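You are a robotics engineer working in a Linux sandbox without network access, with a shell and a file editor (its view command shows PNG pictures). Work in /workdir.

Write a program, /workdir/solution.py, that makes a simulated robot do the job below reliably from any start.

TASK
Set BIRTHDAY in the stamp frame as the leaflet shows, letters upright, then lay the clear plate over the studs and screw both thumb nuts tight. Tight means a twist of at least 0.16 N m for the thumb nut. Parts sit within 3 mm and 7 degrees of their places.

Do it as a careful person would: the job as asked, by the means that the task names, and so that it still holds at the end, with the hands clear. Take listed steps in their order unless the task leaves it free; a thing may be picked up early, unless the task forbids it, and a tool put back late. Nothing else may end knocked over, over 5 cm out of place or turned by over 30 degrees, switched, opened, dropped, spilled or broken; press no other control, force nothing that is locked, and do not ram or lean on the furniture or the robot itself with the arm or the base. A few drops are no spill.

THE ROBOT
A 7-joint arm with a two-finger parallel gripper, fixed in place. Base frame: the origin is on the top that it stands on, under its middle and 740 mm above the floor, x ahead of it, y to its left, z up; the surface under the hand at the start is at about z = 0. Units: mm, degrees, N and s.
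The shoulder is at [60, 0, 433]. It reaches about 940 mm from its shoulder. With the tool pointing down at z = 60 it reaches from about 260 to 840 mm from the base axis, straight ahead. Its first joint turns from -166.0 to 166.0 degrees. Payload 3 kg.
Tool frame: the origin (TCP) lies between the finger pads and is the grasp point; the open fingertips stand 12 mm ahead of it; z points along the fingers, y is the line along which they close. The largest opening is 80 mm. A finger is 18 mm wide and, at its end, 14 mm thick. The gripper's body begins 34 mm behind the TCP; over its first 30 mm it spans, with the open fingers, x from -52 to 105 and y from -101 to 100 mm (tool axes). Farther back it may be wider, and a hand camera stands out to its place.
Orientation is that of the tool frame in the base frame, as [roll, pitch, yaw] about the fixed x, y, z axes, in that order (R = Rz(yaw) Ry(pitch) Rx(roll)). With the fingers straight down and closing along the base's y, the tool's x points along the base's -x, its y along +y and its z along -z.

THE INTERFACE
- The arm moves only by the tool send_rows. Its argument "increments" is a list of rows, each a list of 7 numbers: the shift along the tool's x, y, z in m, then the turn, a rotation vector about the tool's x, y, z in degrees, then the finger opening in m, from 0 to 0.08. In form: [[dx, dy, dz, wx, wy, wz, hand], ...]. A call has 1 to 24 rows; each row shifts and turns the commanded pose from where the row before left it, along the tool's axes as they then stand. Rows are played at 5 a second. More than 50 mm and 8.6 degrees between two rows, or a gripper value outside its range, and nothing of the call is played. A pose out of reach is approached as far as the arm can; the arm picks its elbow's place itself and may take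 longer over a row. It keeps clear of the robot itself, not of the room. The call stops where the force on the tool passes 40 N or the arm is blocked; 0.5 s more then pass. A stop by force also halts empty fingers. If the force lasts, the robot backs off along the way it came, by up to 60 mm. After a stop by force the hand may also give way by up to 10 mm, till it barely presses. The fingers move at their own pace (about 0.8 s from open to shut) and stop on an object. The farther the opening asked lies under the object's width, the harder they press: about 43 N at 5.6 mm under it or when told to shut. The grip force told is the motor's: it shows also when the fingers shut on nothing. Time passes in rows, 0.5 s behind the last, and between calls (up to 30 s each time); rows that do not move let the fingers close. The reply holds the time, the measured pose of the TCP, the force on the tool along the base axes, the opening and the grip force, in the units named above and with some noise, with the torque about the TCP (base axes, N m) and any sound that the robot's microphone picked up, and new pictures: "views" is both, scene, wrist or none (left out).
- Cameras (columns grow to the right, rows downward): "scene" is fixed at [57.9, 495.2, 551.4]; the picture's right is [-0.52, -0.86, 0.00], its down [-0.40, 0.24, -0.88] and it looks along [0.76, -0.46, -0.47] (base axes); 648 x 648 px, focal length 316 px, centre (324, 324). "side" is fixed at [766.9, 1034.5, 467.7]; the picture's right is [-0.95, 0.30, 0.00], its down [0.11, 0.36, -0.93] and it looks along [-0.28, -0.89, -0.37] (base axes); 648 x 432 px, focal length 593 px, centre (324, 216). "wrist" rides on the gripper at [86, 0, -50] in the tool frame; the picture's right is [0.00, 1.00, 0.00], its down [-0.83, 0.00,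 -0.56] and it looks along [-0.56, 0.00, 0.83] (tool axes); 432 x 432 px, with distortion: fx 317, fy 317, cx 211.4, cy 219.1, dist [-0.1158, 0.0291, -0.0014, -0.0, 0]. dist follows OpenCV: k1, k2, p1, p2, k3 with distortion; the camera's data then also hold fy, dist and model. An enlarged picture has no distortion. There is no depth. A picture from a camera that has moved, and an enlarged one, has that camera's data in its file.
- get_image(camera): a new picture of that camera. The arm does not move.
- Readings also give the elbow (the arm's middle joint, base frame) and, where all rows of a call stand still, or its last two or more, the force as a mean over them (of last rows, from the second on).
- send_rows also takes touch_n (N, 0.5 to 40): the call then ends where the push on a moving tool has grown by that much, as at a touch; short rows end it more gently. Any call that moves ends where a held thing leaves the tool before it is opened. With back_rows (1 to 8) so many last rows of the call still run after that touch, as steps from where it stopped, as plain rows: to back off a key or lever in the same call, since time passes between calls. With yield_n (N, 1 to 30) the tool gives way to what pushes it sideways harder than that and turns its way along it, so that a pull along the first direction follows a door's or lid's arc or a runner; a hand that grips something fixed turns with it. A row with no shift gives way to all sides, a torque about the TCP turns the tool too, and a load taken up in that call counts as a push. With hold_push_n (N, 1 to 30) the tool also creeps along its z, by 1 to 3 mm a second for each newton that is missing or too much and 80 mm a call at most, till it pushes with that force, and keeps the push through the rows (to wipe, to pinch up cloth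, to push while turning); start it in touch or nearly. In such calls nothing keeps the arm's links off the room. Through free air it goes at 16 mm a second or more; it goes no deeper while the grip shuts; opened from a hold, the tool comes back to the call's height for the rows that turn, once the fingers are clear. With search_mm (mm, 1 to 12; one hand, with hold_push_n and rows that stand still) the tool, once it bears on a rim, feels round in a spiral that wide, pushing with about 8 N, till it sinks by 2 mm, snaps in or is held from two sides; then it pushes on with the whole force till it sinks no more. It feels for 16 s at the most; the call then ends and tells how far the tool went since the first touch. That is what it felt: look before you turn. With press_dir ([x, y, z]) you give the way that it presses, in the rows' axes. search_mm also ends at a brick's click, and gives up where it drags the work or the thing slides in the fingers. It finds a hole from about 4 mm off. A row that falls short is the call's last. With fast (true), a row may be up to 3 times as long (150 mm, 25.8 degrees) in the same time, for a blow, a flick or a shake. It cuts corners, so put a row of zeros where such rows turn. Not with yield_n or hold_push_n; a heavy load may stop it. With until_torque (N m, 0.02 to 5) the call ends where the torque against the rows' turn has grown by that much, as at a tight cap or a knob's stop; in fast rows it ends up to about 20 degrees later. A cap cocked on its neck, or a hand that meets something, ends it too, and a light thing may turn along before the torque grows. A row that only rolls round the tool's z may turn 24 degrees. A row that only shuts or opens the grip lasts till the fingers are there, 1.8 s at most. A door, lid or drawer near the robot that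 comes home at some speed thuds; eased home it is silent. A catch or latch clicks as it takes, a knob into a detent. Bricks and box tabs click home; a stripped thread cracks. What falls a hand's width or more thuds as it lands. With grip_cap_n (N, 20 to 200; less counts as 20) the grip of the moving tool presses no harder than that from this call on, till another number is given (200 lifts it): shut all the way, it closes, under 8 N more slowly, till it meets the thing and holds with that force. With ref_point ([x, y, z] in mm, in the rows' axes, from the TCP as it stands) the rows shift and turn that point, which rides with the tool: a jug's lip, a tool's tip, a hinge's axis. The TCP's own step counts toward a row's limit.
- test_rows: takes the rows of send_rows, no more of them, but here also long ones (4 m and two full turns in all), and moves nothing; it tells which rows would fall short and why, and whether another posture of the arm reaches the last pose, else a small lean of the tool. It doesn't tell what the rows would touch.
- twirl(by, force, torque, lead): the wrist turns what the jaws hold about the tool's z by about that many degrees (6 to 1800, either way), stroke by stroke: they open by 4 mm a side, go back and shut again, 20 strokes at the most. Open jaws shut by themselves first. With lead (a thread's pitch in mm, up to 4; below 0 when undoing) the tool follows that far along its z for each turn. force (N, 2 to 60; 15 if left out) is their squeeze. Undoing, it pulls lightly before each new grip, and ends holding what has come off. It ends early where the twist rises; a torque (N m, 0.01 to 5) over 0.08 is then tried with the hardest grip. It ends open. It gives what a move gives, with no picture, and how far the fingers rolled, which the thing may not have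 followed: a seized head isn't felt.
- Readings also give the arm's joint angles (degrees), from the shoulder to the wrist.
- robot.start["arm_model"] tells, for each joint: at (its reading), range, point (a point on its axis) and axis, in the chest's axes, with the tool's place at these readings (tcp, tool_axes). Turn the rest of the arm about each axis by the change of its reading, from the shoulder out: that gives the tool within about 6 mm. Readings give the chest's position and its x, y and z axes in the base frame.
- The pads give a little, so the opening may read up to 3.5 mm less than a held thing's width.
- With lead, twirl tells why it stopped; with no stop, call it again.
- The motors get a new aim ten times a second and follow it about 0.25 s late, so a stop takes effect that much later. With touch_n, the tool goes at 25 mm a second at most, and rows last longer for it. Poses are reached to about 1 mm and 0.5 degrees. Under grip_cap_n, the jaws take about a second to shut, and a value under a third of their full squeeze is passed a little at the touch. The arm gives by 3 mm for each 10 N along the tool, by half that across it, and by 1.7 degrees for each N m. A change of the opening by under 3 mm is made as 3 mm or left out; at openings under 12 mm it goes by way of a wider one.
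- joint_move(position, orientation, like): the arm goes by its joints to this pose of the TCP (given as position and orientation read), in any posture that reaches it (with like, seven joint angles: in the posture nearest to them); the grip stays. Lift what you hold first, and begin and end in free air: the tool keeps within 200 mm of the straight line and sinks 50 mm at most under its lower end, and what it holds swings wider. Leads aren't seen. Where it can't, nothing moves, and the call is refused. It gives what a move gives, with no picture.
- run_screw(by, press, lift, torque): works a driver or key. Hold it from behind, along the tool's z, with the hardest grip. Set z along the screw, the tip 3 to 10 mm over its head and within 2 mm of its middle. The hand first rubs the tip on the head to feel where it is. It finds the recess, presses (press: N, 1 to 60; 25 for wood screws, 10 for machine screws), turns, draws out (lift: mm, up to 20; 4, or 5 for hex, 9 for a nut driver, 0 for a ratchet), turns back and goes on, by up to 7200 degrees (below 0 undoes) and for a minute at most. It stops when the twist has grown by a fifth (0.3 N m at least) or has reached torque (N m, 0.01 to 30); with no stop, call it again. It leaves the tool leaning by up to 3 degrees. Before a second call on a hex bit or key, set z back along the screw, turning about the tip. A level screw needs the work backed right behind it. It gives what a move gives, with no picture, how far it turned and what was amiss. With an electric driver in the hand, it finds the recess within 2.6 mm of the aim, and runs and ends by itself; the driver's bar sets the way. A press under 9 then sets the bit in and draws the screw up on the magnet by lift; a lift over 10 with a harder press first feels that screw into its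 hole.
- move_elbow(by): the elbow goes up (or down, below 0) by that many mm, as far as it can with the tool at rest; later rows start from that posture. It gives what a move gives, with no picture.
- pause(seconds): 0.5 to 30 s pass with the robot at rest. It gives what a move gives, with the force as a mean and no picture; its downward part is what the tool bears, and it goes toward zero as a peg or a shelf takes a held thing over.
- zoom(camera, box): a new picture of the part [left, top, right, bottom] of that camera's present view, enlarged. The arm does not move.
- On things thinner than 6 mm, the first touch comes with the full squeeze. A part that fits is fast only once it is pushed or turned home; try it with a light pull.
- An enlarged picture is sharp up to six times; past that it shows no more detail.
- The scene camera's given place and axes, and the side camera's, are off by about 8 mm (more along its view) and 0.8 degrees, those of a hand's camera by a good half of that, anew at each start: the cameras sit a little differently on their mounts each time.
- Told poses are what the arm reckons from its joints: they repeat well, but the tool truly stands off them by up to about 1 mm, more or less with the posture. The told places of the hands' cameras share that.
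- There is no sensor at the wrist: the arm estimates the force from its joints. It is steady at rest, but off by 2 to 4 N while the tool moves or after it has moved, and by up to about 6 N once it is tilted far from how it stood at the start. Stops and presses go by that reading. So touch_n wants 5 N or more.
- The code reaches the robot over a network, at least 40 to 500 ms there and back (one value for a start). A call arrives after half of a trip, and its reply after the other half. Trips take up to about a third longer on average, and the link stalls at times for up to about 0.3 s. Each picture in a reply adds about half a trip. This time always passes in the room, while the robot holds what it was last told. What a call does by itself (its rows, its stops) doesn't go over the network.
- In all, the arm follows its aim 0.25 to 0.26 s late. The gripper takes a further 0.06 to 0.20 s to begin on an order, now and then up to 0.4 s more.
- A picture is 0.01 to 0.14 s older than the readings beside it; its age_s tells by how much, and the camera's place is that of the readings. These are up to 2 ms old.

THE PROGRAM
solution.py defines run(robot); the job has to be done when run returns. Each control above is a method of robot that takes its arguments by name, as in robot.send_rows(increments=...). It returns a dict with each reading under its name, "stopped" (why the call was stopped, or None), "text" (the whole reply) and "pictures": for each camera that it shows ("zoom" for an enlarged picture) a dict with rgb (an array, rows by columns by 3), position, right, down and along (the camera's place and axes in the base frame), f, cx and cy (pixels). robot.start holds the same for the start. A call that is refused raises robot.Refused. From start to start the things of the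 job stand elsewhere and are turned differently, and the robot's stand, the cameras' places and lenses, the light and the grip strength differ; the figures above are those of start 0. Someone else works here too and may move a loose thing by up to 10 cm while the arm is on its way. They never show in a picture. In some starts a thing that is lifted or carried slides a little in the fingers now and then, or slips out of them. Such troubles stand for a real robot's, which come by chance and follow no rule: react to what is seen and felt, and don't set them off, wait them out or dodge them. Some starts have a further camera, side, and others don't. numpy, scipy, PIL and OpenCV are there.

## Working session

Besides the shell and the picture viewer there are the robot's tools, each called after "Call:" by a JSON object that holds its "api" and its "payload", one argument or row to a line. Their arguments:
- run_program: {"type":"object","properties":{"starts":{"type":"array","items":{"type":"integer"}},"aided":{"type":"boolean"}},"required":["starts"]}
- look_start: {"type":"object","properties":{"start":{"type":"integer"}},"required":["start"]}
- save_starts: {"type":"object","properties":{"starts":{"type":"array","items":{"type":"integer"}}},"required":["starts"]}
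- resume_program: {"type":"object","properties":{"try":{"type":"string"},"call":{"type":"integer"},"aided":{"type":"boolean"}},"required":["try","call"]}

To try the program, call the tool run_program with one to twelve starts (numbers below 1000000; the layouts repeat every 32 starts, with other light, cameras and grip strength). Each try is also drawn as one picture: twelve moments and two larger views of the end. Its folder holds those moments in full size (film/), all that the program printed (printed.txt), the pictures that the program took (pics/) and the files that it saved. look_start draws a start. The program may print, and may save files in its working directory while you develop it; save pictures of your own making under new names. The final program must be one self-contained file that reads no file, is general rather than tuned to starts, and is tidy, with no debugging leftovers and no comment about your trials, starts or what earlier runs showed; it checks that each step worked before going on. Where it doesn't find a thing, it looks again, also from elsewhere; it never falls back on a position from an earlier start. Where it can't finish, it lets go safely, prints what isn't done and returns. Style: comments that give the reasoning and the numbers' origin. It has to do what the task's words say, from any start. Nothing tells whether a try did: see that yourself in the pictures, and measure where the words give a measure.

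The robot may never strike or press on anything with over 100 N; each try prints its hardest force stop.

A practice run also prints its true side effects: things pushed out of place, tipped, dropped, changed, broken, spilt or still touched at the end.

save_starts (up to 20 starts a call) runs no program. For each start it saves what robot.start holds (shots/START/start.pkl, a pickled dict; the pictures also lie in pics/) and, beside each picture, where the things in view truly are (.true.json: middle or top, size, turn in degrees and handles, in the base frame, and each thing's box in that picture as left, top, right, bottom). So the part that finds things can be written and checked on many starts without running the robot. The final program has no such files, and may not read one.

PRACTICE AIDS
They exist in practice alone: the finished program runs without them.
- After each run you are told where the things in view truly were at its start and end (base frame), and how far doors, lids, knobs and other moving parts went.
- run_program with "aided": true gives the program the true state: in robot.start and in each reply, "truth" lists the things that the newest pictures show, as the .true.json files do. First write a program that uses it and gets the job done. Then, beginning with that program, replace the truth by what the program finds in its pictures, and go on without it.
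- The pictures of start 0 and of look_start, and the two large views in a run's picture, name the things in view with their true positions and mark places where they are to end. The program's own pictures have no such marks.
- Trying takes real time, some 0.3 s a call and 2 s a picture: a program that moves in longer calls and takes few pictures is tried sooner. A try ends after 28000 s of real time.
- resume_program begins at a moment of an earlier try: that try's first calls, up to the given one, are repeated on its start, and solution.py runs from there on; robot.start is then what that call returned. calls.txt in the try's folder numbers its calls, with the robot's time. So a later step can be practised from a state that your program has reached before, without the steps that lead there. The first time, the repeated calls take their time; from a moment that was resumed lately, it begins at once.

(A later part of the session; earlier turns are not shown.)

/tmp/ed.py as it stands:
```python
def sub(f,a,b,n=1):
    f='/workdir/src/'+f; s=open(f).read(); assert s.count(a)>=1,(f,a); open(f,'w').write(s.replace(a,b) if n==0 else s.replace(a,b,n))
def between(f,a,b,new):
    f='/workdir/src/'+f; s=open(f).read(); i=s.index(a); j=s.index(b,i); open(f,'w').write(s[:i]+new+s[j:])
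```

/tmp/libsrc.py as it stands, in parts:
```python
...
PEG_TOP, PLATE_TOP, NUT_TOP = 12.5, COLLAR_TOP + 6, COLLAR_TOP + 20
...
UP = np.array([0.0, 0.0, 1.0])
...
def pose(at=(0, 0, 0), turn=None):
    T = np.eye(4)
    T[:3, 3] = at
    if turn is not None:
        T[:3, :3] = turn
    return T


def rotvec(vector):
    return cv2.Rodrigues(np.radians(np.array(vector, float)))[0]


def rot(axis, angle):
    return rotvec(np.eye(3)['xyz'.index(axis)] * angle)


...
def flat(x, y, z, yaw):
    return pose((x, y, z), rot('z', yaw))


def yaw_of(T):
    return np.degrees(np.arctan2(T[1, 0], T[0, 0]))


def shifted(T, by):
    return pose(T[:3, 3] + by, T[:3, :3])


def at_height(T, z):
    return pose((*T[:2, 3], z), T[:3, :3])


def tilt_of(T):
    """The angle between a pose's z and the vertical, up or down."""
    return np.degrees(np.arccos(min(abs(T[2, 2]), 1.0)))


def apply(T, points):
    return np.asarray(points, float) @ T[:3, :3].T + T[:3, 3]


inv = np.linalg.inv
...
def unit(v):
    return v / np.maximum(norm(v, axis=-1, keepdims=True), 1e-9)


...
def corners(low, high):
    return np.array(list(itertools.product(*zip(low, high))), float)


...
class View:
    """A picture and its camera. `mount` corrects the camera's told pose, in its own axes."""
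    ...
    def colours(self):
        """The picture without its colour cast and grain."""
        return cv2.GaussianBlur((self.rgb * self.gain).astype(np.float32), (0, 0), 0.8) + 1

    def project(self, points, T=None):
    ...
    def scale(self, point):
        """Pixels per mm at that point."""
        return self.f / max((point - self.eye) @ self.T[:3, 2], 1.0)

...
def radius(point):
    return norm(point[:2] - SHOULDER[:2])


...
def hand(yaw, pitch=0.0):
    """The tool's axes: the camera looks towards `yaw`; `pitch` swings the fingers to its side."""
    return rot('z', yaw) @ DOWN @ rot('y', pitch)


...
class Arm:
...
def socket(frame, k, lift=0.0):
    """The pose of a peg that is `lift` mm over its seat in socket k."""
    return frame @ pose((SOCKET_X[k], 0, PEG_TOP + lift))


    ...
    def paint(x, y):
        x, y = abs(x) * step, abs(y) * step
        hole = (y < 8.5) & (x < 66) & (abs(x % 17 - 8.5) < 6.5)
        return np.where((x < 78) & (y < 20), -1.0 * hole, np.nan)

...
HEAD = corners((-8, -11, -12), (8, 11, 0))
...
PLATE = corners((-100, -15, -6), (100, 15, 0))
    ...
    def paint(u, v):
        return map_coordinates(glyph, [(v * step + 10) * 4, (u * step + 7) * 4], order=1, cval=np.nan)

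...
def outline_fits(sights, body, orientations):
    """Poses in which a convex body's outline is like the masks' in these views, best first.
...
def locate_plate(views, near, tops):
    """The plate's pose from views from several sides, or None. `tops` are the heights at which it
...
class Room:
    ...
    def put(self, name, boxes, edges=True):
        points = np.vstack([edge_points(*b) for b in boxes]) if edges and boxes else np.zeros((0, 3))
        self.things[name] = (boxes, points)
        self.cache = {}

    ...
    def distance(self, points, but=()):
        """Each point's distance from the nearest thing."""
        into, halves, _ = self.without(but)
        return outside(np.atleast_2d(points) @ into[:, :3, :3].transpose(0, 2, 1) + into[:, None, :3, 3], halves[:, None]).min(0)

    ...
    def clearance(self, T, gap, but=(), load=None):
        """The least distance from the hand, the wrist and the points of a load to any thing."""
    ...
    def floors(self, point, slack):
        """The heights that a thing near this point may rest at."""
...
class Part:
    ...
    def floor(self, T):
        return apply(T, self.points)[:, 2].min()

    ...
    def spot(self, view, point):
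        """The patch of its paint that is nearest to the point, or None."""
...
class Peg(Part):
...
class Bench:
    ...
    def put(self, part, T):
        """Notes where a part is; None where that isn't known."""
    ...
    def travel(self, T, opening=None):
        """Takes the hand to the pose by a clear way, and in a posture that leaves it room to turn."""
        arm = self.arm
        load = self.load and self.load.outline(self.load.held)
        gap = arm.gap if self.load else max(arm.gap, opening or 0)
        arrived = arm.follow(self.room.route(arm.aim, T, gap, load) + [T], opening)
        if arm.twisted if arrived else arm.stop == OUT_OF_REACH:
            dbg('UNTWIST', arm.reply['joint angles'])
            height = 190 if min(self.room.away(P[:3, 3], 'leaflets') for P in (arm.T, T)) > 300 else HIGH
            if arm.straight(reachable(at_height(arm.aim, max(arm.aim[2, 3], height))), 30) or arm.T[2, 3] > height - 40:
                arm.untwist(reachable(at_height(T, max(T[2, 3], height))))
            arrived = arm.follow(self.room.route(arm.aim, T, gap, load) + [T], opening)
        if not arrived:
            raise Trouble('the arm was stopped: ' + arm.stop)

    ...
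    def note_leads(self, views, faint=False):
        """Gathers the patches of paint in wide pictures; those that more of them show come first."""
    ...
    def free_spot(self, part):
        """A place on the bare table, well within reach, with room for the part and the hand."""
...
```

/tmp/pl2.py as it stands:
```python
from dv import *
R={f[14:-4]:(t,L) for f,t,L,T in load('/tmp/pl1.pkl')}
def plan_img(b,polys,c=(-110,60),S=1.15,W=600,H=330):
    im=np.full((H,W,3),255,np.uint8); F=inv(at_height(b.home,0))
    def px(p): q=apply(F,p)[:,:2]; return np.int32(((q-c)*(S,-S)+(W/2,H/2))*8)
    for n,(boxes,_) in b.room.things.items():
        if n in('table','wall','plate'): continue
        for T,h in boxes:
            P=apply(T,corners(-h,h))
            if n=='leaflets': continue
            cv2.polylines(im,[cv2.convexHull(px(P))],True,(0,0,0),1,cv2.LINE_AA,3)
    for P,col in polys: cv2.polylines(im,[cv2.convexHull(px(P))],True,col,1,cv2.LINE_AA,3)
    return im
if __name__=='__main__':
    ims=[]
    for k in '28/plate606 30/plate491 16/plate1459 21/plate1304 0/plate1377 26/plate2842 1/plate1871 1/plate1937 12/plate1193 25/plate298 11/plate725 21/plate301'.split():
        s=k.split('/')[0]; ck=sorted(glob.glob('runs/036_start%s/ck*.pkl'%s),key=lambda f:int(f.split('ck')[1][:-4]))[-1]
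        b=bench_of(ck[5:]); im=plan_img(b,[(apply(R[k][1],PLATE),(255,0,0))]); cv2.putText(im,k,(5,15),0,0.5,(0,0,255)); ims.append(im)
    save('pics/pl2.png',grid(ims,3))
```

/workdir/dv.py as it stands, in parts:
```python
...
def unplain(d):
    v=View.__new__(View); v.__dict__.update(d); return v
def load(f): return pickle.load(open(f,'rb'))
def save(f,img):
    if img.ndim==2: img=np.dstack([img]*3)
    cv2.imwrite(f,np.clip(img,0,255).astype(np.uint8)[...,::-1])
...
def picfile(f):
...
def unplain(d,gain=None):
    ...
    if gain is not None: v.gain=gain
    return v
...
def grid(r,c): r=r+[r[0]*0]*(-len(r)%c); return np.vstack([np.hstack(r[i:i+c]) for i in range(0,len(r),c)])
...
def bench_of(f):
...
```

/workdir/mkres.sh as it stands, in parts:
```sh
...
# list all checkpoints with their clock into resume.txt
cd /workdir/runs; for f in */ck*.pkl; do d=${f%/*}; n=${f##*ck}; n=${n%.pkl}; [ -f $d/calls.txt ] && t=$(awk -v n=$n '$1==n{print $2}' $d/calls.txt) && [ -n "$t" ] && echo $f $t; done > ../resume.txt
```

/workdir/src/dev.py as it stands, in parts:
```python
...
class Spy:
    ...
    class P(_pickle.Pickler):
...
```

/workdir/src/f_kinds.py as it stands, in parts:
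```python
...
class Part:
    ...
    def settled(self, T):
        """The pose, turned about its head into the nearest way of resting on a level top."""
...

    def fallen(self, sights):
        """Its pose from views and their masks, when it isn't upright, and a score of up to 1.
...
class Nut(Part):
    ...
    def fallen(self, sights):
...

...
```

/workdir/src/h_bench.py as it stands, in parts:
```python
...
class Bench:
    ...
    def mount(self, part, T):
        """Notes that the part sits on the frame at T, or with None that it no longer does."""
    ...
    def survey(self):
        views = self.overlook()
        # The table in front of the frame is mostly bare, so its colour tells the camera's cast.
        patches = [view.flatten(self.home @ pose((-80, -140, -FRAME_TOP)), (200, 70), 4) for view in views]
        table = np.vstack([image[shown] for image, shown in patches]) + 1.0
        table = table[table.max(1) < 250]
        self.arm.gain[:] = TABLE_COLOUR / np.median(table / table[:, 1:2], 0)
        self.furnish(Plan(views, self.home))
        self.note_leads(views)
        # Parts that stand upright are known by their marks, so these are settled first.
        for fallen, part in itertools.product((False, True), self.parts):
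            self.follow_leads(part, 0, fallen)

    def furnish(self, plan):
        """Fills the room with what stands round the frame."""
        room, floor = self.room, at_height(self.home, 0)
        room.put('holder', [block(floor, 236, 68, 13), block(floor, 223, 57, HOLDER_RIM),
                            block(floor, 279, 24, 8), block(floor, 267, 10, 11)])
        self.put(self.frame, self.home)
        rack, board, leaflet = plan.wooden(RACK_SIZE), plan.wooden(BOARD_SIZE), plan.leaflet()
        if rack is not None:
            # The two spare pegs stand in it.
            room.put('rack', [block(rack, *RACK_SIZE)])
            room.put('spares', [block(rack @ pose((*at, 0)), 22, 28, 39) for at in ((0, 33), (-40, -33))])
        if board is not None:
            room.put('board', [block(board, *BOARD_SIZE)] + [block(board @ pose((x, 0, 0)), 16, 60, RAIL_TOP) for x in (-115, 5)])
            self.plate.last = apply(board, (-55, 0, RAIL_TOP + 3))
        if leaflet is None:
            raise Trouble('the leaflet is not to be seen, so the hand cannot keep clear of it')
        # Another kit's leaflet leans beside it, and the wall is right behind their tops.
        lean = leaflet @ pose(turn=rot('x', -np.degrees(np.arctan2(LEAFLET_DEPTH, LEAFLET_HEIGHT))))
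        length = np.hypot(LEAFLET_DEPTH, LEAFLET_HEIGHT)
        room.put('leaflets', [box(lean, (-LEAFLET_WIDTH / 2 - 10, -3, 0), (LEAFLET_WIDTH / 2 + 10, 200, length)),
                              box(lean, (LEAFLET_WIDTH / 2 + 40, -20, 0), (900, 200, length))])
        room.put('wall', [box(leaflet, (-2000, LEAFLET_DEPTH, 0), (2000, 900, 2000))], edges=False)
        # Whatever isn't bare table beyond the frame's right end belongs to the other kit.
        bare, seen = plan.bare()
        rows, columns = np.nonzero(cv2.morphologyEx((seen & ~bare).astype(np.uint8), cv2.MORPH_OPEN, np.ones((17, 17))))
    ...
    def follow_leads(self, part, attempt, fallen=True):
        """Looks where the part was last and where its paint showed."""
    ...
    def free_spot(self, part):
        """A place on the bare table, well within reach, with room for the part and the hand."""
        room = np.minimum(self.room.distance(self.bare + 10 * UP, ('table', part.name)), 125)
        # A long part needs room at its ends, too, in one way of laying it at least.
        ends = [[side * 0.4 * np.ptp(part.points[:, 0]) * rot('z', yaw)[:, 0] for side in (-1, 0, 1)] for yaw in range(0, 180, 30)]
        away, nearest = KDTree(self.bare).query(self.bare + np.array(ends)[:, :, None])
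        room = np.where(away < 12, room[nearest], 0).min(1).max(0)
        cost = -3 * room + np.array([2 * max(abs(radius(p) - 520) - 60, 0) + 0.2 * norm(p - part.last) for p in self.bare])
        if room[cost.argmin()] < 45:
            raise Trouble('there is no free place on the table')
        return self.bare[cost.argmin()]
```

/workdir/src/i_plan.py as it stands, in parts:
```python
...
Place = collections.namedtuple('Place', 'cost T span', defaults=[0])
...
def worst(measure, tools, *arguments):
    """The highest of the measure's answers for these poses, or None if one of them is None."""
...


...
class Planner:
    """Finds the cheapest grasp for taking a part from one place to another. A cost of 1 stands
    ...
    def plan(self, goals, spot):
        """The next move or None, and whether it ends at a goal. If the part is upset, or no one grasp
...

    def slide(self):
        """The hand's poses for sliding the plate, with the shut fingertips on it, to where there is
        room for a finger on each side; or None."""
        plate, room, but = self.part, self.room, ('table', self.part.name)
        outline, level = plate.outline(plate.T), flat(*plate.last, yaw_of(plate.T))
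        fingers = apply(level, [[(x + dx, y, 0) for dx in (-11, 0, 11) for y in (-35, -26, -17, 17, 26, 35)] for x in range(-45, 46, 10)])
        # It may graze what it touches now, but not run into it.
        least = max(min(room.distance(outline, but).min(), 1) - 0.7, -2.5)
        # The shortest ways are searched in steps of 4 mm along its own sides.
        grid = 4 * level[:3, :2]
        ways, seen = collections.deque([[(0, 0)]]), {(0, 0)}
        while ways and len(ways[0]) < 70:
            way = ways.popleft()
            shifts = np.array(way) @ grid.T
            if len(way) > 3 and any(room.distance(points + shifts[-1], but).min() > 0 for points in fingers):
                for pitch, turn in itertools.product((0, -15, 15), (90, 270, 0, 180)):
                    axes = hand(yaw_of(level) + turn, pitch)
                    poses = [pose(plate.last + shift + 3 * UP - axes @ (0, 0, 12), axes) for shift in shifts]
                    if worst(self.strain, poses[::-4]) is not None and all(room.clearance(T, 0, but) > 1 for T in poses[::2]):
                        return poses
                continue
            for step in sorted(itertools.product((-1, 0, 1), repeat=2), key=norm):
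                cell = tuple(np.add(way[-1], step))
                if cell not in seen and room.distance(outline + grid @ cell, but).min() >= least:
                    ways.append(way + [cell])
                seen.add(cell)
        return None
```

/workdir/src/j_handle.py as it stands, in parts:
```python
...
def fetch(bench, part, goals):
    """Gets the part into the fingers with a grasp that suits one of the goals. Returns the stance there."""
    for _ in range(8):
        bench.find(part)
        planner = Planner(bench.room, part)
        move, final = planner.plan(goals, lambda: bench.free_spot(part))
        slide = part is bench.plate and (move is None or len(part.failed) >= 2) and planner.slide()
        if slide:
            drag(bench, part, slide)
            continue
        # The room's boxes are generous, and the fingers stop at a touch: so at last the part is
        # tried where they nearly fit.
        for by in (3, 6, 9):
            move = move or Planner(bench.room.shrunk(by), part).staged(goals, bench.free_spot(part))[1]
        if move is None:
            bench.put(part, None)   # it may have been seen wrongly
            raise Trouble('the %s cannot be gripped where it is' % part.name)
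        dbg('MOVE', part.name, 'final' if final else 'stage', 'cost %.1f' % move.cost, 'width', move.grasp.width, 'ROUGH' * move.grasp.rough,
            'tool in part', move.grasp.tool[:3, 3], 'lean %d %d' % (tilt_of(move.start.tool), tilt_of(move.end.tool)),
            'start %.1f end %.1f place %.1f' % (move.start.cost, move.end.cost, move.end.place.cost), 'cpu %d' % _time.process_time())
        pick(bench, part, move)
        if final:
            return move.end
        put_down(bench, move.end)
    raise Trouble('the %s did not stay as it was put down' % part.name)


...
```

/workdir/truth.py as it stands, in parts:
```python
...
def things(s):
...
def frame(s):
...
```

```bash
cd /workdir; cat > /tmp/f3.py <<'E'
from dv import *
b=bench_of('036_start0/ck89.pkl')
def V(n):
    v=View(picfile(glob.glob('runs/036_start0/pics/%d_*.png'%n)[0]),b.arm.mount); v.gain=b.arm.gain; return v
p=np.array([453.5,292,20]); part=Peg('H')
for ns in ((379,385,389),(385,389,392)):
    s=[(v,m) for v in map(V,ns) for m in [part.spot(v,p)] if m is not None]
    O=np.array([rot('z', yaw) @ rot('y', tilt) @ rot('z', roll) for yaw in range(0, 360, 15) for tilt in range(20, 181, 20) for roll in part.rolls])
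    print(len(s),[m.sum()/v.scale(p)**2 for v,m in s])
    for T in itertools.islice(outline_fits(s,HEAD,O),8):
        print(apply(T,(0,0,-6)),round(np.degrees(np.arccos(T[2,2]))),round(yaw_of(T)),part.floor(T))
    import colorsys
v=V(389); h,sa,va=cv2.split(cv2.cvtColor(v.colours(),cv2.COLOR_RGB2HSV))
for q in ((0,11,3),(0,11,6),(0,11,9),(8,0,6),(-8,0,6),(0,-11,6)):
    x,y=v.project(apply(flat(464,283,0,-125),q)).astype(int); print(q,h[y,x],sa[y,x],va[y,x])
E
PYTHONPATH=/workdir:$PYTHONPATH python /tmp/f3.py
```

```text
3 [np.float64(80.77783662102067), np.float64(68.99406312691924), np.float64(87.9038271289834)]
[463.59 282.82   2.53] 96 -64 -11.519717305217686
[463.59 282.82   2.53] 84 116 -11.51970660477978
[463.57 282.96   0.85] 118 -124 -12.67884462293394
[463.57 282.96   0.85] 62 56 -18.13182055307201
[463.91 283.23   2.82] 93 139 -10.981384570413338
[463.91 283.23   2.82] 87 -41 -10.98137599862584
[463.49 282.49  -1.48] 76 82 -16.53593000406641
[463.49 282.49  -1.48] 104 -98 -15.649792238938643
3 [np.float64(68.99406312691924), np.float64(87.9038271289834), np.float64(70.36749862529412)]
[465.91 283.11   0.72] 107 57 -12.173739185168682
[465.91 283.11   0.72] 73 -123 -14.523877305575386
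[465.35 283.     3.35] 91 137 -9.527670117172406
[465.35 283.     3.35] 89 -43 -9.527691706050415
[466.42 282.22   0.31] 75 -139 -13.743219971405665
[466.42 282.22   0.31] 105 41 -12.065370824037318
[465.99 283.76   3.45] 100 -40 -10.15858176104619
[465.99 283.76   3.45] 80 140 -10.158552837419055
(0, 11, 3) 107.01801 0.16918926 91.10932
(0, 11, 6) 73.4496 0.19152373 92.22632
(0, 11, 9) 68.85998 0.24821198 82.01523
(8, 0, 6) 132.40565 0.29483053 66.47558
(-8, 0, 6) 6.418476 0.54545295 143.54367
(0, -11, 6) 118.71795 0.18813917 110.51985
```

```bash
cd /workdir; cat > /tmp/e6.py <<'E'
from ed import *
between('f_kinds.py','    def settled(self, T):','    def fallen(self','''    def settled(self, T, axes=None):
        """The pose, turned about its head to these axes, or else into the nearest way of resting on a
        level top. It is kept from reaching into the table."""
        if axes is None:
            ups = [(rot(axis, angle) @ rot('z', turn))[2] for axis, angle, *_ in self.lies + [('y', 0), ('y', 180)]
                   for turn in self.turns]
            up = T[:3, :3] @ max(ups, key=lambda up: up @ T[2, :3])
            axes = rotvec(unit(np.cross(up, UP)) * np.degrees(np.arccos(min(up[2], 1)))) @ T[:3, :3]
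        head = self.bodies[0].mean(0)
        T = pose(apply(T, head), axes) @ pose(-head)
        return shifted(T, max(-self.floor(T), 0) * UP)

''')
between('f_kinds.py','''        # Shade and glare spoil''','''            for reaches in''','''        # Shade and glare spoil the outline, but most parts end up flat on something. On its head a
        # part shows least of its paint.
        on_head = [self.settled(guesses[0], rot('z', roll) @ rot('x', 180)) for roll in self.rolls]
        for T in guesses + [self.settled(T) for T in guesses] + on_head:
''')
E
PYTHONPATH=/tmp:$PYTHONPATH python /tmp/e6.py; python - <<'E'
from dv import *
b=bench_of('036_start0/ck89.pkl')
def V(n):
    v=View(picfile(glob.glob('runs/036_start0/pics/%d_*.png'%n)[0]),b.arm.mount); v.gain=b.arm.gain; return v
p=np.array([453.5,292,20]); part=Peg('H')
for ns in ((379,385,389),(385,389,392),(389,392,396)):
    s=[(v,m) for v in map(V,ns) for m in [part.spot(v,p)] if m is not None]
    T,sc=part.fallen(s); print(len(s),sc,apply(T,(0,0,-16.5)),yaw_of(T))
for ns in ((333,344,351,355,359,362,366,369),):
    for faint in (0,1):
        b.note_leads([V(n) for n in ns],faint)
E
(PYTHONPATH=/workdir:$PYTHONPATH OMP_NUM_THREADS=1 timeout 500 python /tmp/f2.py 0 '[13][12]' > /tmp/f2a.txt 2>&1 &  PYTHONPATH=/workdir:$PYTHONPATH OMP_NUM_THREADS=1 timeout 500 python /tmp/f2.py 1 '[13][12]' > /tmp/f2b.txt 2>&1; wait); cat /tmp/f2a.txt /tmp/f2b.txt | sort | cut -c5- | sed 's/fallen//; s/.pkl//; s/start//; s/| old.*|/|/' | head -60
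```

```text
   fits peg H [(0.32, 80), (0.34, 83), (0.21, 80), (0.39, 79), (0.26, 76), (0.21, 83), (0.29, 81), (0.52, 176), (0.9, 179), (0.9, 179), (0.49, 174), (0.42, 179), (0.48, 177)]
3 0.8997134670487106 [464.18 283.54  16.52] 53.47589878972237
   fits peg H [(0.3, 81), (0.38, 75), (0.4, 87), (0.39, 75), (0.29, 78), (0.54, 174), (0.57, 178), (0.91, 180), (0.45, 177), (0.42, 176), (0.52, 175)]
3 0.9051724137931034 [464.01 283.53  16.2 ] 53.590313877690456
   fits peg H [(0.32, 82), (0.39, 79), (0.33, 76), (0.25, 81), (0.25, 78), (0.32, 82), (0.29, 83), (0.33, 86), (0.44, 175), (0.68, 179), (0.92, 180), (0.47, 177), (0.52, 178), (0.48, 174)]
3 0.9164265129682997 [464.01 283.55  16.52] 53.55893385675261
leads [('B', 2, [-397, 192]), ('B', 2, [-424, -105]), ('I', 7, [-228, -153]), ('R', 8, [-180, -134]), ('T', 4, [-325, 176]), ('D', 6, [-303, -179]), ('A', 4, [-282, 127]), ('Y', 3, [-438, -101]), ('nut', 7, [-175, -134]), ('R', 1, [94, 155]), ('R', 2, [-110, 187]), ('nut', 2, [92, 153]), ('nut', 2, [-110, 186]), ('B', 1, [-156, -131])]
leads [('B', 7, [-159, -127]), ('B', 2, [-397, 192]), ('B', 3, [-429, -101]), ('I', 7, [-228, -153]), ('I', 2, [-387, 183]), ('I', 1, [-416, -103]), ('R', 8, [-180, -135]), ('T', 4, [-325, 176]), ('D', 6, [-303, -179]), ('A', 4, [-282, 127]), ('Y', 3, [-280, 124]), ('Y', 3, [-438, -101]), ('nut', 8, [-176, -135]), ('R', 2, [94, 155]), ('R', 2, [-110, 187]), ('H', 5, [-152, -115]), ('nut', 2, [92, 153]), ('nut', 2, [-110, 186])]
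11/123 peg T true 84.0 z 8.0 | new 0.71 tilt  77 roll  55 off 3.9
11/151 peg T true 84.0 z 8.0 | new 0.89 tilt  79 roll   0 off 0.7
11/205 peg T true 80.0 z 10.0 | new 0.77 tilt  81 roll  90 off 1.1
11/236 peg T true 80.0 z 10.0 | new 0.75 tilt  83 roll  89 off 1.9
11/95 second nut true 41.0 z 10.0 | new 0.95 tilt  40 roll 180 off 0.9
12/1032 first nut true 180.0 z 7.0 | new 0.77 tilt 179 roll   0 off 1.3
12/1072 first nut true 180.0 z 7.0 | new 0.88 tilt 179 roll 180 off 1.7
12/1105 first nut true 90.0 z 11.0 | new 0.94 tilt  91 roll   0 off 1.3
12/146 peg T true 81.0 z 11.0 | new 0.71 tilt  79 roll  18 off 1.4
12/172 peg T true 84.0 z 8.0 | new 0.77 tilt  84 roll 178 off 0.7
12/205 peg T true 84.0 z 8.0 | new 0.88 tilt  82 roll   1 off 1.3
12/275 first nut true 180.0 z 7.0 | new 0.81 tilt 179 roll 180 off 0.5
12/330 first nut true 180.0 z 7.0 | new 0.74 tilt 179 roll 180 off 0.7
12/406 first nut true 180.0 z 7.0 | new 0.68 tilt 179 roll 180 off 1.9
12/444 first nut true 180.0 z 7.0 | new 0.79 tilt 179 roll   0 off 1.8
12/462 first nut true 180.0 z 7.0 | new 0.81 tilt 179 roll   0 off 1.4
12/499 first nut true 180.0 z 7.0 | new 0.77 tilt 179 roll 180 off 1.2
12/534 first nut true 180.0 z 7.0 | new 0.74 tilt 179 roll 180 off 1.3
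12/575 first nut true 180.0 z 7.0 | new 0.76 tilt 179 roll   0 off 1.6
12/613 first nut true 180.0 z 7.0 | new 0.87 tilt 179 roll   0 off 1.6
12/631 first nut true 180.0 z 7.0 | new 0.77 tilt 179 roll   0 off 1.4
12/668 first nut true 180.0 z 7.0 | new 0.74 tilt 179 roll   0 off 1.4
12/703 first nut true 180.0 z 7.0 | new 0.85 tilt 179 roll 180 off 1.5
12/744 first nut true 180.0 z 7.0 | new 0.91 tilt 179 roll 180 off 1.7
12/782 first nut true 180.0 z 7.0 | new 0.78 tilt 179 roll 180 off 1.6
12/798 first nut true 180.0 z 7.0 | new 0.85 tilt 179 roll   0 off 1.5
12/835 first nut true 180.0 z 7.0 | new 0.75 tilt 179 roll   0 off 1.5
12/867 first nut true 180.0 z 7.0 | new 0.83 tilt 179 roll 180 off 1.6
12/912 first nut true 180.0 z 7.0 | new 0.70 tilt 179 roll 180 off 1.6
12/948 first nut true 180.0 z 7.0 | new 0.89 tilt 179 roll   0 off 1.6
12/964 first nut true 180.0 z 7.0 | new 0.73 tilt 179 roll 180 off 1.7
12/999 first nut true 180.0 z 7.0 | new 0.72 tilt 179 roll 180 off 1.2
31/104 peg A true 84.0 z 8.0 | new 0.48 tilt  74 roll  86 off 2.4
31/159 peg A true 84.0 z 8.0 | new 0.61 tilt  79 roll 121 off 3.1
31/185 peg A true 84.0 z 8.0 | new 0.86 tilt  83 roll 179 off 0.4
```

```bash
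cd /workdir; cat > /tmp/h1.py <<'E'
from dv import *
from scipy.spatial import ConvexHull
cks={}
for d in sorted(glob.glob('runs/03[2-6]_start*')):
    c=sorted(glob.glob(d+'/ck*.pkl'),key=lambda f:int(f.split('ck')[-1][:-4]))
    if c and int(c[0].split('ck')[-1][:-4])<200: cks[int(d.split('start')[1])]=c[0][5:]
print(sorted(cks))
import sys; sys.path.insert(0,'/tmp')
ims=[]
for s,f in sorted(cks.items()):
    b=bench_of(f)
    known=np.vstack([(0,0,0)]+[b.room.things[n][1] for n in ['holder','rack','board']+[p.name for p in b.parts] if n in b.room.things])
    E=ConvexHull(known[:,:2]).equations
    old=b.bare; b.bare=old[(old[:,:2]@E[:,:2].T+E[:,2]).max(1)<-20]
    out=[]; spots=[]
    for part in (b.pegs[0],b.plate):
        if part is b.plate:
            for p in b.pegs: b.put(p,None)
        try:
            at=b.free_spot(part); spots.append(at); out.append('%s r%d room %d'%(apply(inv(b.home),at)[:2].astype(int),radius(at),b.room.distance(at+10*UP,('table',part.name))[0]))
        except Trouble as t: out.append('NONE')
    print(s,len(old),len(b.bare),out)
    b=bench_of(f)
    W,H,S=400,400,0.4; im=np.full((H,W,3),255,np.uint8); F=inv(at_height(b.home,0))
    def px(p): q=apply(F,p)[:,:2]; return np.int32(((q-(-110,-150))*(S,-S)+(W/2,H/2)))
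    for p in px(old): cv2.circle(im,tuple(map(int,p)),1,(200,200,200),-1)
    for n,(boxes,_) in b.room.things.items():
        if n in('table','wall','leaflets'): continue
        for T,h in boxes: cv2.polylines(im,[cv2.convexHull(px(apply(T,corners(-h,h))))],True,(0,0,0))
    cv2.polylines(im,[cv2.convexHull(px(known))],True,(0,0,255))
    for p,c in zip(spots,((255,0,0),(0,160,0))): cv2.circle(im,tuple(map(int,px(p[None])[0])),5,c,2)
    cv2.putText(im,str(s),(5,20),0,0.7,(0,0,0)); ims.append(cv2.resize(im,(300,300),interpolation=cv2.INTER_AREA))
save('pics/h1.png',grid(ims,6))
E
PYTHONPATH=/workdir:$PYTHONPATH python /tmp/h1.py
```

```text
[0, 1, 2, 3, 4, 5, 6, 7, 9, 11, 12, 13, 16, 17, 18, 19, 20, 21, 22, 23, 24, 25, 26, 27, 28, 29, 30, 31]
0 1499 596 ['[ -58 -188] r388 room 120', '[-122 -156] r455 room 100']
1 1416 560 ['[-170 -220] r454 room 117', '[-186 -203] r468 room 129']
2 1157 351 ['[-186 -188] r510 room 101', '[-154 -188] r479 room 113']
3 1656 456 ['[-234 -124] r467 room 52', '[-170 -172] r542 room 102']
4 1583 507 ['[-138 -156] r506 room 71', '[-185 -172] r463 room 98']
5 1401 582 ['[-170 -219] r455 room 104', '[-186 -203] r469 room 128']
6 1518 376 ['[-218 -124] r567 room 53', '[-218 -124] r567 room 53']
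7 1356 517 ['[-185 -172] r516 room 78', '[-122 -156] r454 room 96']
9 1399 470 ['[-234 -204] r610 room 111', '[-185 -140] r559 room 54']
11 1705 436 ['[ -74 -108] r542 room 62', '[-154 -140] r463 room 71']
12 1326 474 ['[-282 -140] r474 room 60', '[-250 -204] r432 room 132']
13 1597 556 ['[-314 -171] r502 room 100', '[-298 -220] r535 room 149']
16 1322 501 ['[-201 -172] r582 room 95', '[-122 -188] r502 room 129']
17 1474 430 ['[-313  116] r526 room 63', '[-202 -156] r566 room 87']
18 1609 405 ['[-394 -140] r450 room 68', '[-346 -156] r501 room 84']
19 1549 416 ['[-234 -123] r484 room 54', '[-186 -123] r532 room 55']
20 1313 428 ['[-138 -140] r465 room 69', '[-122 -188] r446 room 122']
21 1379 575 ['[-169 -187] r549 room 92', '[-105 -172] r485 room 123']
22 1333 400 ['[-233 -140] r509 room 68', 'NONE']
23 1594 501 ['[-281 -188] r443 room 113', '[-249 -187] r474 room 116']
24 1507 638 ['[-122 -188] r452 room 124', '[-186 -203] r515 room 130']
25 1603 508 ['[-234 -203] r462 room 59', '[-138 -188] r553 room 122']
26 1223 418 ['[ -74 -156] r446 room 113', '[ -74 -123] r446 room 89']
27 1294 444 ['[-218 -219] r491 room 116', '[-186 -219] r459 room 100']
28 1608 408 ['[-250 -156] r469 room 81', '[-266 -172] r456 room 100']
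29 1501 465 ['[-345  180] r472 room 55', '[-297 -172] r517 room 102']
30 1246 470 ['[-201 -172] r525 room 80', '[-186 -172] r509 room 101']
31 1300 405 ['[-218 -172] r491 room 100', '[-185 -156] r460 room 84']
```

View /workdir/pics/h1.png

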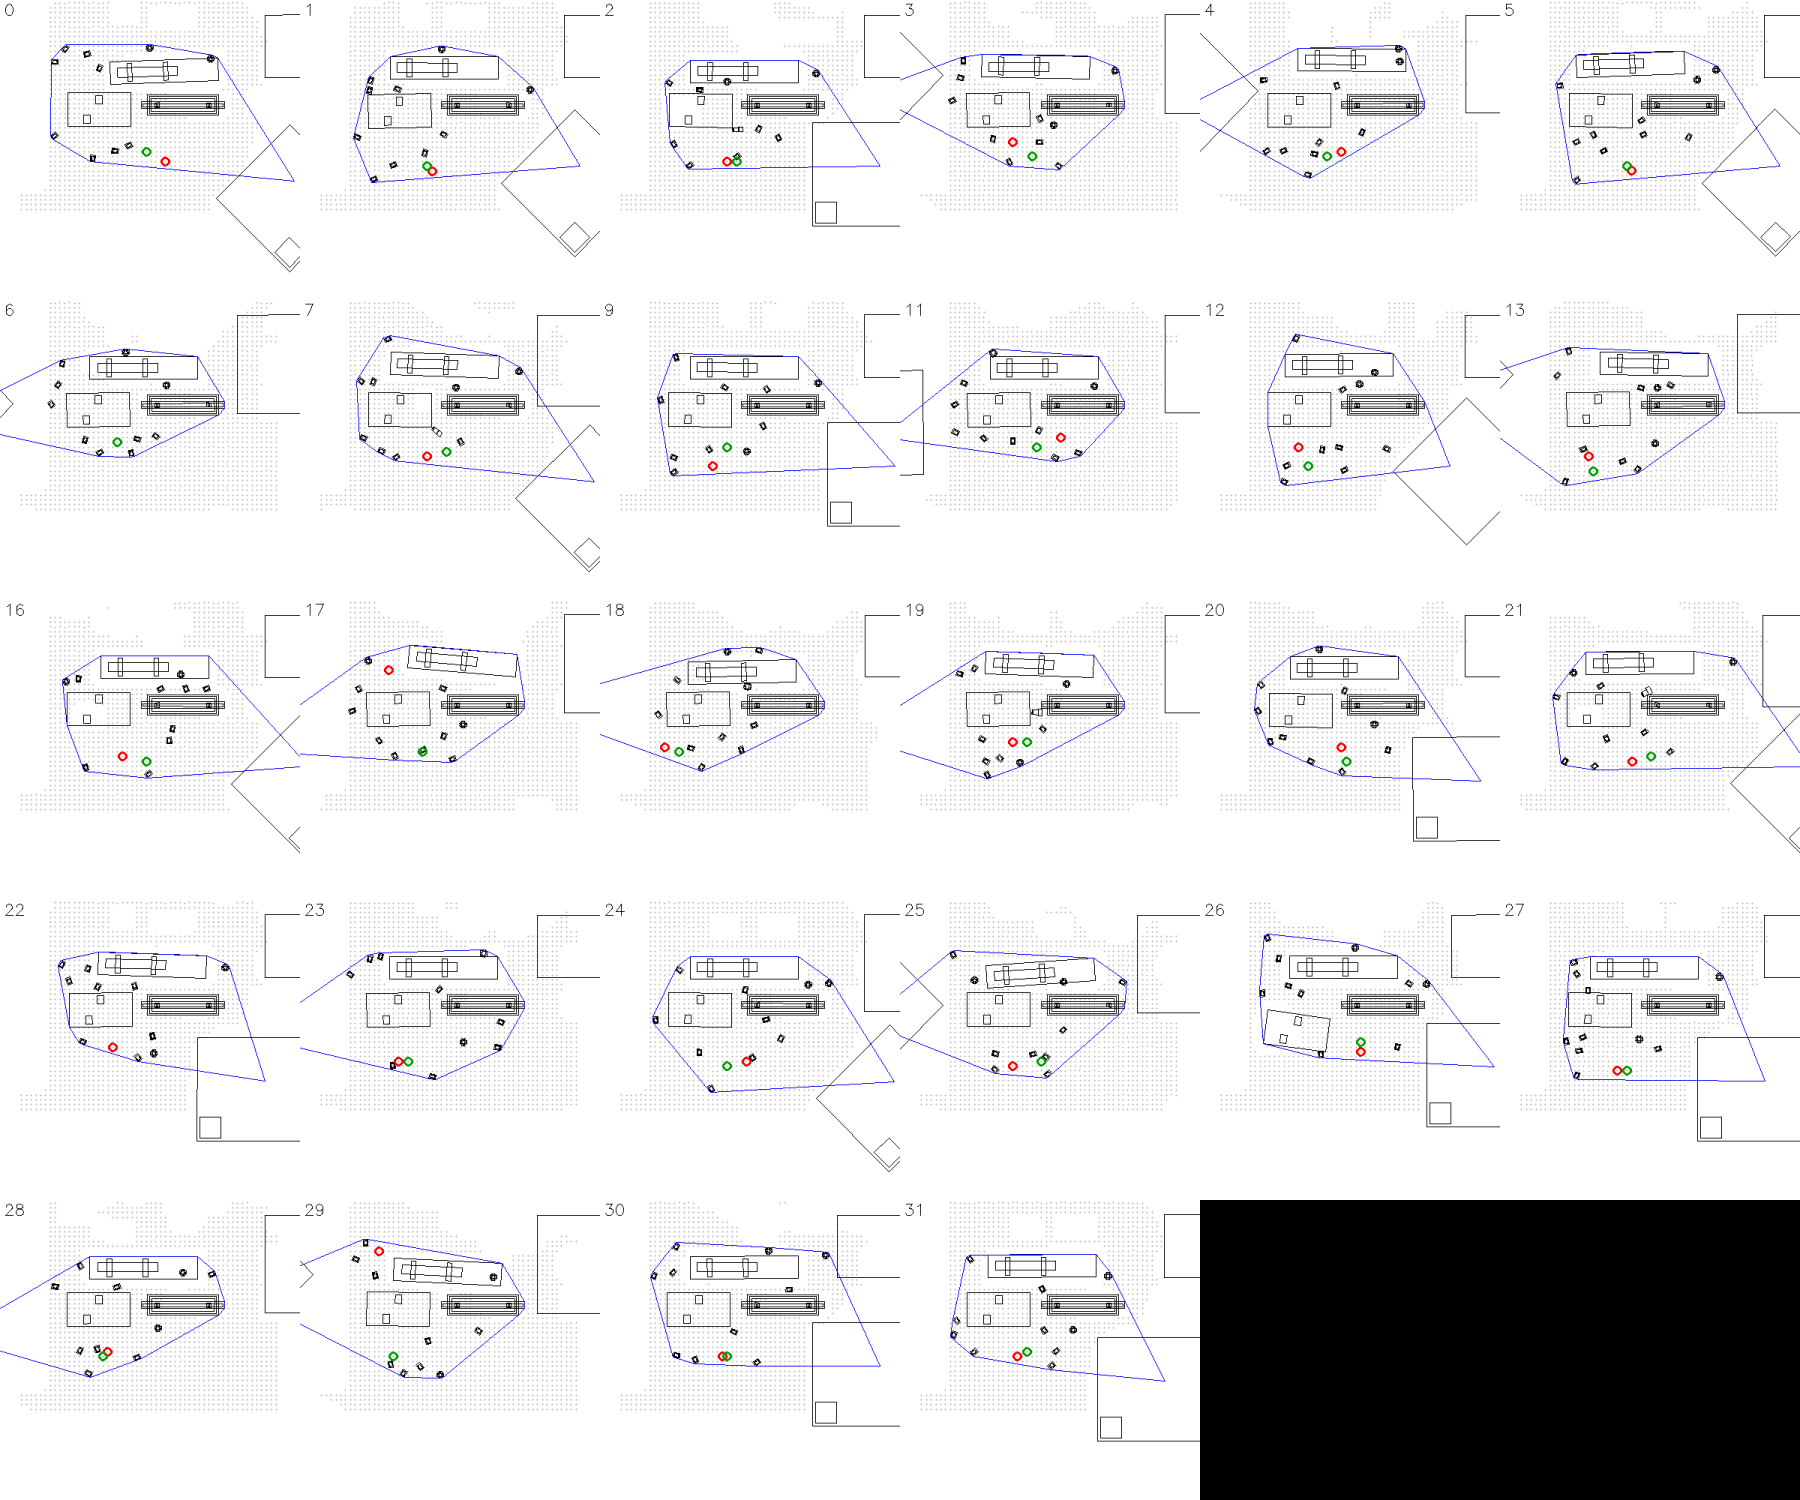

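```bash
cd /workdir; cat > /tmp/e7.py <<'E'
from ed import *
sub('h_bench.py','''            self.follow_leads(part, 0, fallen)

''','''            self.follow_leads(part, 0, fallen)
        self.bound_table()

    def bound_table(self):
        """The floor looks like the table. So that is trusted to reach, along and across the wall,
        only as far as things stand on it. The last 100 mm before the leaflet are left to the hand."""
        into = inv(self.leaflet)
        known = apply(into, np.vstack([(0, 0, 0), self.home[:3, 3]] + [part.last for part in self.parts if part.T is not None]))
        low, high = known.min(0)[:2] + 20, (known[:, 0].max() - 20, -100)
        bare = apply(into, self.bare)[:, :2]
        self.bare = self.bare[((bare > low) & (bare < high)).all(1)]

''')
sub('h_bench.py','''        # Another kit's leaflet leans''','''        self.leaflet = leaflet
        # Another kit's leaflet leans''')
sub('h_bench.py',"('table', part.name)), 125)","('table', part.name)), 110)")
E
PYTHONPATH=/tmp:$PYTHONPATH python /tmp/e7.py
python - <<'E'
s=open('/tmp/h1.py').read()
s=s.replace("b.bare=old[(old[:,:2]@E[:,:2].T+E[:,2]).max(1)<-20]","W_,h_=b.room.things['wall'][0][0]; b.leaflet=W_@pose(-np.array([0,(193+900)/2,1000])); b.bound_table(); known=b.bare")
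open('/tmp/h1.py','w').write(s)
E
PYTHONPATH=/workdir:$PYTHONPATH python /tmp/h1.py
```

```text
[0, 1, 2, 3, 4, 5, 6, 7, 9, 11, 12, 13, 16, 17, 18, 19, 20, 21, 22, 23, 24, 25, 26, 27, 28, 29, 30, 31]
0 1499 670 ['[-122 -220] r452 room 94', '[-138 -188] r468 room 123']
1 1416 647 ['[-170 -220] r454 room 117', '[-186 -187] r467 room 113']
2 1157 344 ['[-202 -172] r525 room 91', '[-154 -172] r477 room 97']
3 1656 519 ['[-234 -124] r467 room 52', '[-122 -156] r583 room 80']
4 1583 577 ['[-106 -203] r549 room 107', '[-122 -172] r525 room 110']
5 1401 643 ['[-170 -219] r455 room 104', '[-186 -187] r468 room 112']
6 1518 361 ['[-218 -124] r567 room 53', 'NONE']
7 1356 613 ['[-169 -204] r499 room 101', '[-185 -188] r515 room 114']
9 1399 512 ['[-234 -188] r608 room 105', '[-185 -140] r559 room 54']
11 1705 415 ['[ -74 -108] r542 room 62', '[ -74 -140] r543 room 106']
12 1326 484 ['[-282 -140] r474 room 60', '[-218 -204] r401 room 132']
13 1597 518 ['[-314 -171] r502 room 100', '[-266 -203] r559 room 134']
16 1322 529 ['[-201 -172] r582 room 95', '[-122 -172] r502 room 115']
17 1474 413 ['[-313  116] r526 room 63', '[-202 -156] r566 room 87']
18 1609 419 ['[-426 -172] r427 room 107', '[-362 -156] r485 room 84']
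19 1549 476 ['[ -90 -204] r635 room 108', '[-138 -123] r580 room 67']
20 1313 618 ['[-138 -140] r465 room 69', '[-186 -188] r510 room 112']
21 1379 561 ['[-169 -172] r549 room 78', '[-105 -156] r485 room 110']
22 1333 589 ['[-282 -236] r556 room 111', '[-282 -236] r556 room 163']
23 1594 529 ['[-282 -204] r446 room 108', '[-249 -187] r474 room 116']
24 1507 721 ['[-138 -188] r468 room 119', '[-186 -188] r516 room 114']
25 1603 583 ['[-234 -203] r462 room 59', '[-122 -172] r567 room 113']
26 1223 479 ['[ -90 -172] r462 room 102', '[ -58 -140] r430 room 106']
27 1294 544 ['[-234 -203] r506 room 110', '[-186 -235] r460 room 116']
28 1608 511 ['[-250 -156] r469 room 81', '[-218 -188] r505 room 116']
29 1501 471 ['[-425 -188] r407 room 109', '[-345 -188] r479 room 119']
30 1246 511 ['[-201 -172] r525 room 80', '[-186 -172] r509 room 101']
31 1300 573 ['[-233 -188] r507 room 116', '[-201 -188] r475 room 116']
```

```bash
cd /workdir; cat > /tmp/e8.py <<'E'
from ed import *
sub('h_bench.py','''        low, high = known.min(0)[:2] + 20, (known[:, 0].max() - 20, -100)
        bare = apply(into, self.bare)[:, :2]
        self.bare = self.bare[((bare > low) & (bare < high)).all(1)]''','''        bare = apply(into, self.bare)[:, :2]
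        self.bare = self.bare[((bare > known.min(0)[:2]) & (bare < (known[:, 0].max(), -100))).all(1)]''')
sub('h_bench.py','room[cost.argmin()] < 45','room[cost.argmin()] < 35')
s=open('/workdir/src/i_plan.py').read()
open('/workdir/src/i_plan.py','w').write(s[:s.index('    def slide(self):')]+'''    def slide(self):
        """The hand's poses for sliding the plate, with the shut fingertips on it, by the shortest
        straight way to where it lies flat with room for a finger on each side; or None."""
        plate, room, but = self.part, self.room, ('table', self.part.name)
        level = flat(*plate.last[:2], 6, yaw_of(plate.T))
        outline = plate.outline(level)
        fingers = apply(level, [[(x + dx, y, -3) for dx in (-12, 0, 12) for y in (-35, -26, -17, 17, 26, 35)]
                                for x in range(-55, 56, 10)])

        def overlap(shift):
            """How many points of its outline, which lie 4 mm apart, are inside other things."""
            return (room.distance(outline + shift, but) < -1).sum()

        def hand_poses(way, length):
            for pitch, turn in itertools.product((0, -15, 15), (90, 270, 0, 180)):
                axes = hand(yaw_of(level) + turn, pitch)
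                poses = [pose(level[:3, 3] + s * way - axes @ (0, 0, 12), axes) for s in range(0, length + 1, 4)]
                if worst(self.strain, poses[::-4]) is not None and all(room.clearance(T, 0, but) > 1 for T in poses[::2]):
                    yield poses

        # It may slide off what it leans on, but not run into anything.
        ways = [(rot('z', angle)[:, 0], overlap(0)) for angle in range(0, 360, 3)]
        for length in range(4, 260, 4):
            ways = [(way, now) for way, before in ways for now in [overlap(length * way)] if now <= before]
            for way, now in ways:
                if length >= 16 and not now and any(room.distance(points + length * way, but).min() > 0 for points in fingers):
                    for poses in hand_poses(way, length):
                        return poses
        return None
''')
sub('j_handle.py','''        slide = part is bench.plate and (move is None or len(part.failed) >= 2) and planner.slide()''','''        slide = part is bench.plate and part.last[2] < 14 and (move is None or len(part.failed) >= 2) and planner.slide()''')
E
PYTHONPATH=/tmp:$PYTHONPATH python /tmp/e8.py
cat > /tmp/pl6.py <<'E'
from dv import *
import sys,time; sys.path.insert(0,'/tmp')
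from pl2 import plan_img,R
ims=[]
for k in R:
    s=k.split('/')[0]
    f=glob.glob('runs/036_start%s.pkl'%k)[0]
    t,L=R[k]
    if L is None or L[2,3]>20: continue
    ck=sorted(glob.glob('runs/036_start%s/ck*.pkl'%s),key=lambda f:int(f.split('ck')[1][:-4]))[0]
    b=bench_of(ck[5:])
    views,rough,_=load(f); views=[unplain(v) for v in views]
    T=locate_plate(views,rough[:3,3],[24]+[z+6 for z in b.room.floors(rough[:3,3],0)])
    if T is None: continue
    W_,h_=b.room.things['wall'][0][0]; b.leaflet=W_@pose(-np.array([0,(193+900)/2,1000])); b.bound_table()
    for kk,p in enumerate(b.pegs): b.mount(p,socket(b.frame.T,kk))
    b.put(b.plate,T); P=Planner(b.room,b.plate); t0=time.time()
    goals = [Place(0, b.frame.T @ flat(0, 0, PLATE_TOP, turn)) for turn in (0,180)]
    move,final=P.plan(goals,lambda:b.free_spot(b.plate)); t1=time.time()
    if move: print(k,'move %.1f'%move.cost,final,'%.1f s'%(t1-t0)); continue
    sl=P.slide(); print(k,'z %.1f tilt %d'%(b.plate.last[2],tilt_of(T)),'slide',sl and len(sl),'%.1f s'%(time.time()-t1))
    polys=[(apply(T,PLATE),(255,0,0))]
    if sl: polys.append((apply(T,PLATE)+(sl[-1]-sl[0])[:3,3],(0,160,0)))
    im=plan_img(b,polys); cv2.putText(im,k,(5,15),0,0.5,(0,0,255)); ims.append(im)
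save('pics/pl2.png',grid(ims[:15],3))
E
PYTHONPATH=/workdir:$PYTHONPATH timeout 570 python /tmp/pl6.py | grep -v '   plate'
```

```text
0/plate1050 move 1.3 True 0.9 s
0/plate1146 move 1.3 True 0.9 s
0/plate1256 move 1.3 True 1.0 s
0/plate1377 z 3.0 tilt 0 slide None 0.3 s
1/plate1761 move 2.5 True 1.2 s
1/plate1871 z 8.2 tilt 23 slide 9 0.8 s
1/plate1895 z 8.2 tilt 20 slide 5 0.5 s
1/plate1937 z 3.0 tilt 0 slide None 1.2 s
11/plate376 move 1.3 True 0.9 s
11/plate480 move 1.3 True 0.8 s
11/plate587 move 2.0 True 1.0 s
11/plate725 z 3.0 tilt 0 slide 52 1.3 s
11/plate746 z 3.0 tilt 0 slide 5 0.4 s
11/plate882 z 3.0 tilt 0 slide None 1.7 s
12/plate1193 z 3.0 tilt 0 slide None 0.6 s
12/plate1232 move 3.7 False 13.5 s
12/plate1539 z 3.0 tilt 0 slide 5 0.6 s
16/plate337 move 1.3 True 1.3 s
16/plate433 move 1.3 True 1.3 s
16/plate532 move 1.3 True 1.3 s
16/plate647 move 1.3 True 1.3 s
16/plate754 move 1.3 True 1.3 s
16/plate865 move 1.3 True 1.1 s
16/plate972 move 2.2 True 1.1 s
16/plate1133 move 1.3 True 1.2 s
16/plate1230 move 1.3 True 1.3 s
16/plate1335 move 1.3 True 1.3 s
16/plate1459 z 7.2 tilt 13 slide 30 1.3 s
21/plate281 move 4.1 False 12.8 s
21/plate301 move 2.2 True 2.5 s
21/plate403 move 2.0 True 1.9 s
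21/plate436 move 4.5 True 4.5 s
21/plate459 move 3.3 True 4.0 s
21/plate561 move 3.8 True 4.3 s
21/plate649 move 1.6 True 1.5 s
21/plate766 z 3.0 tilt 0 slide 7 1.3 s
21/plate823 move 2.0 True 2.1 s
21/plate931 move 1.8 True 1.8 s
21/plate962 z 3.0 tilt 0 slide 6 0.8 s
21/plate982 move 2.4 True 3.1 s
21/plate1087 move 2.0 True 2.0 s
21/plate1213 move 1.3 True 1.3 s
21/plate1304 move 1.6 True 1.6 s
25/plate298 z 3.0 tilt 0 slide 14 1.3 s
25/plate317 move 2.3 True 2.4 s
25/plate415 move 1.3 True 1.3 s
25/plate593 move 1.3 True 1.3 s
25/plate1491 move 1.3 True 1.4 s
26/plate2842 z 3.0 tilt 0 slide 9 1.2 s
26/plate2929 move 3.6 True 4.4 s
28/plate606 z 3.0 tilt 0 slide 40 1.4 s
30/plate379 move 1.7 True 1.5 s
30/plate432 move 2.0 True 2.7 s
30/plate491 z 7.5 tilt 13 slide 16 1.4 s
31/plate339 move 2.2 True 1.5 s
31/plate435 move 2.2 True 1.6 s
31/plate531 move 2.2 True 1.6 s
```

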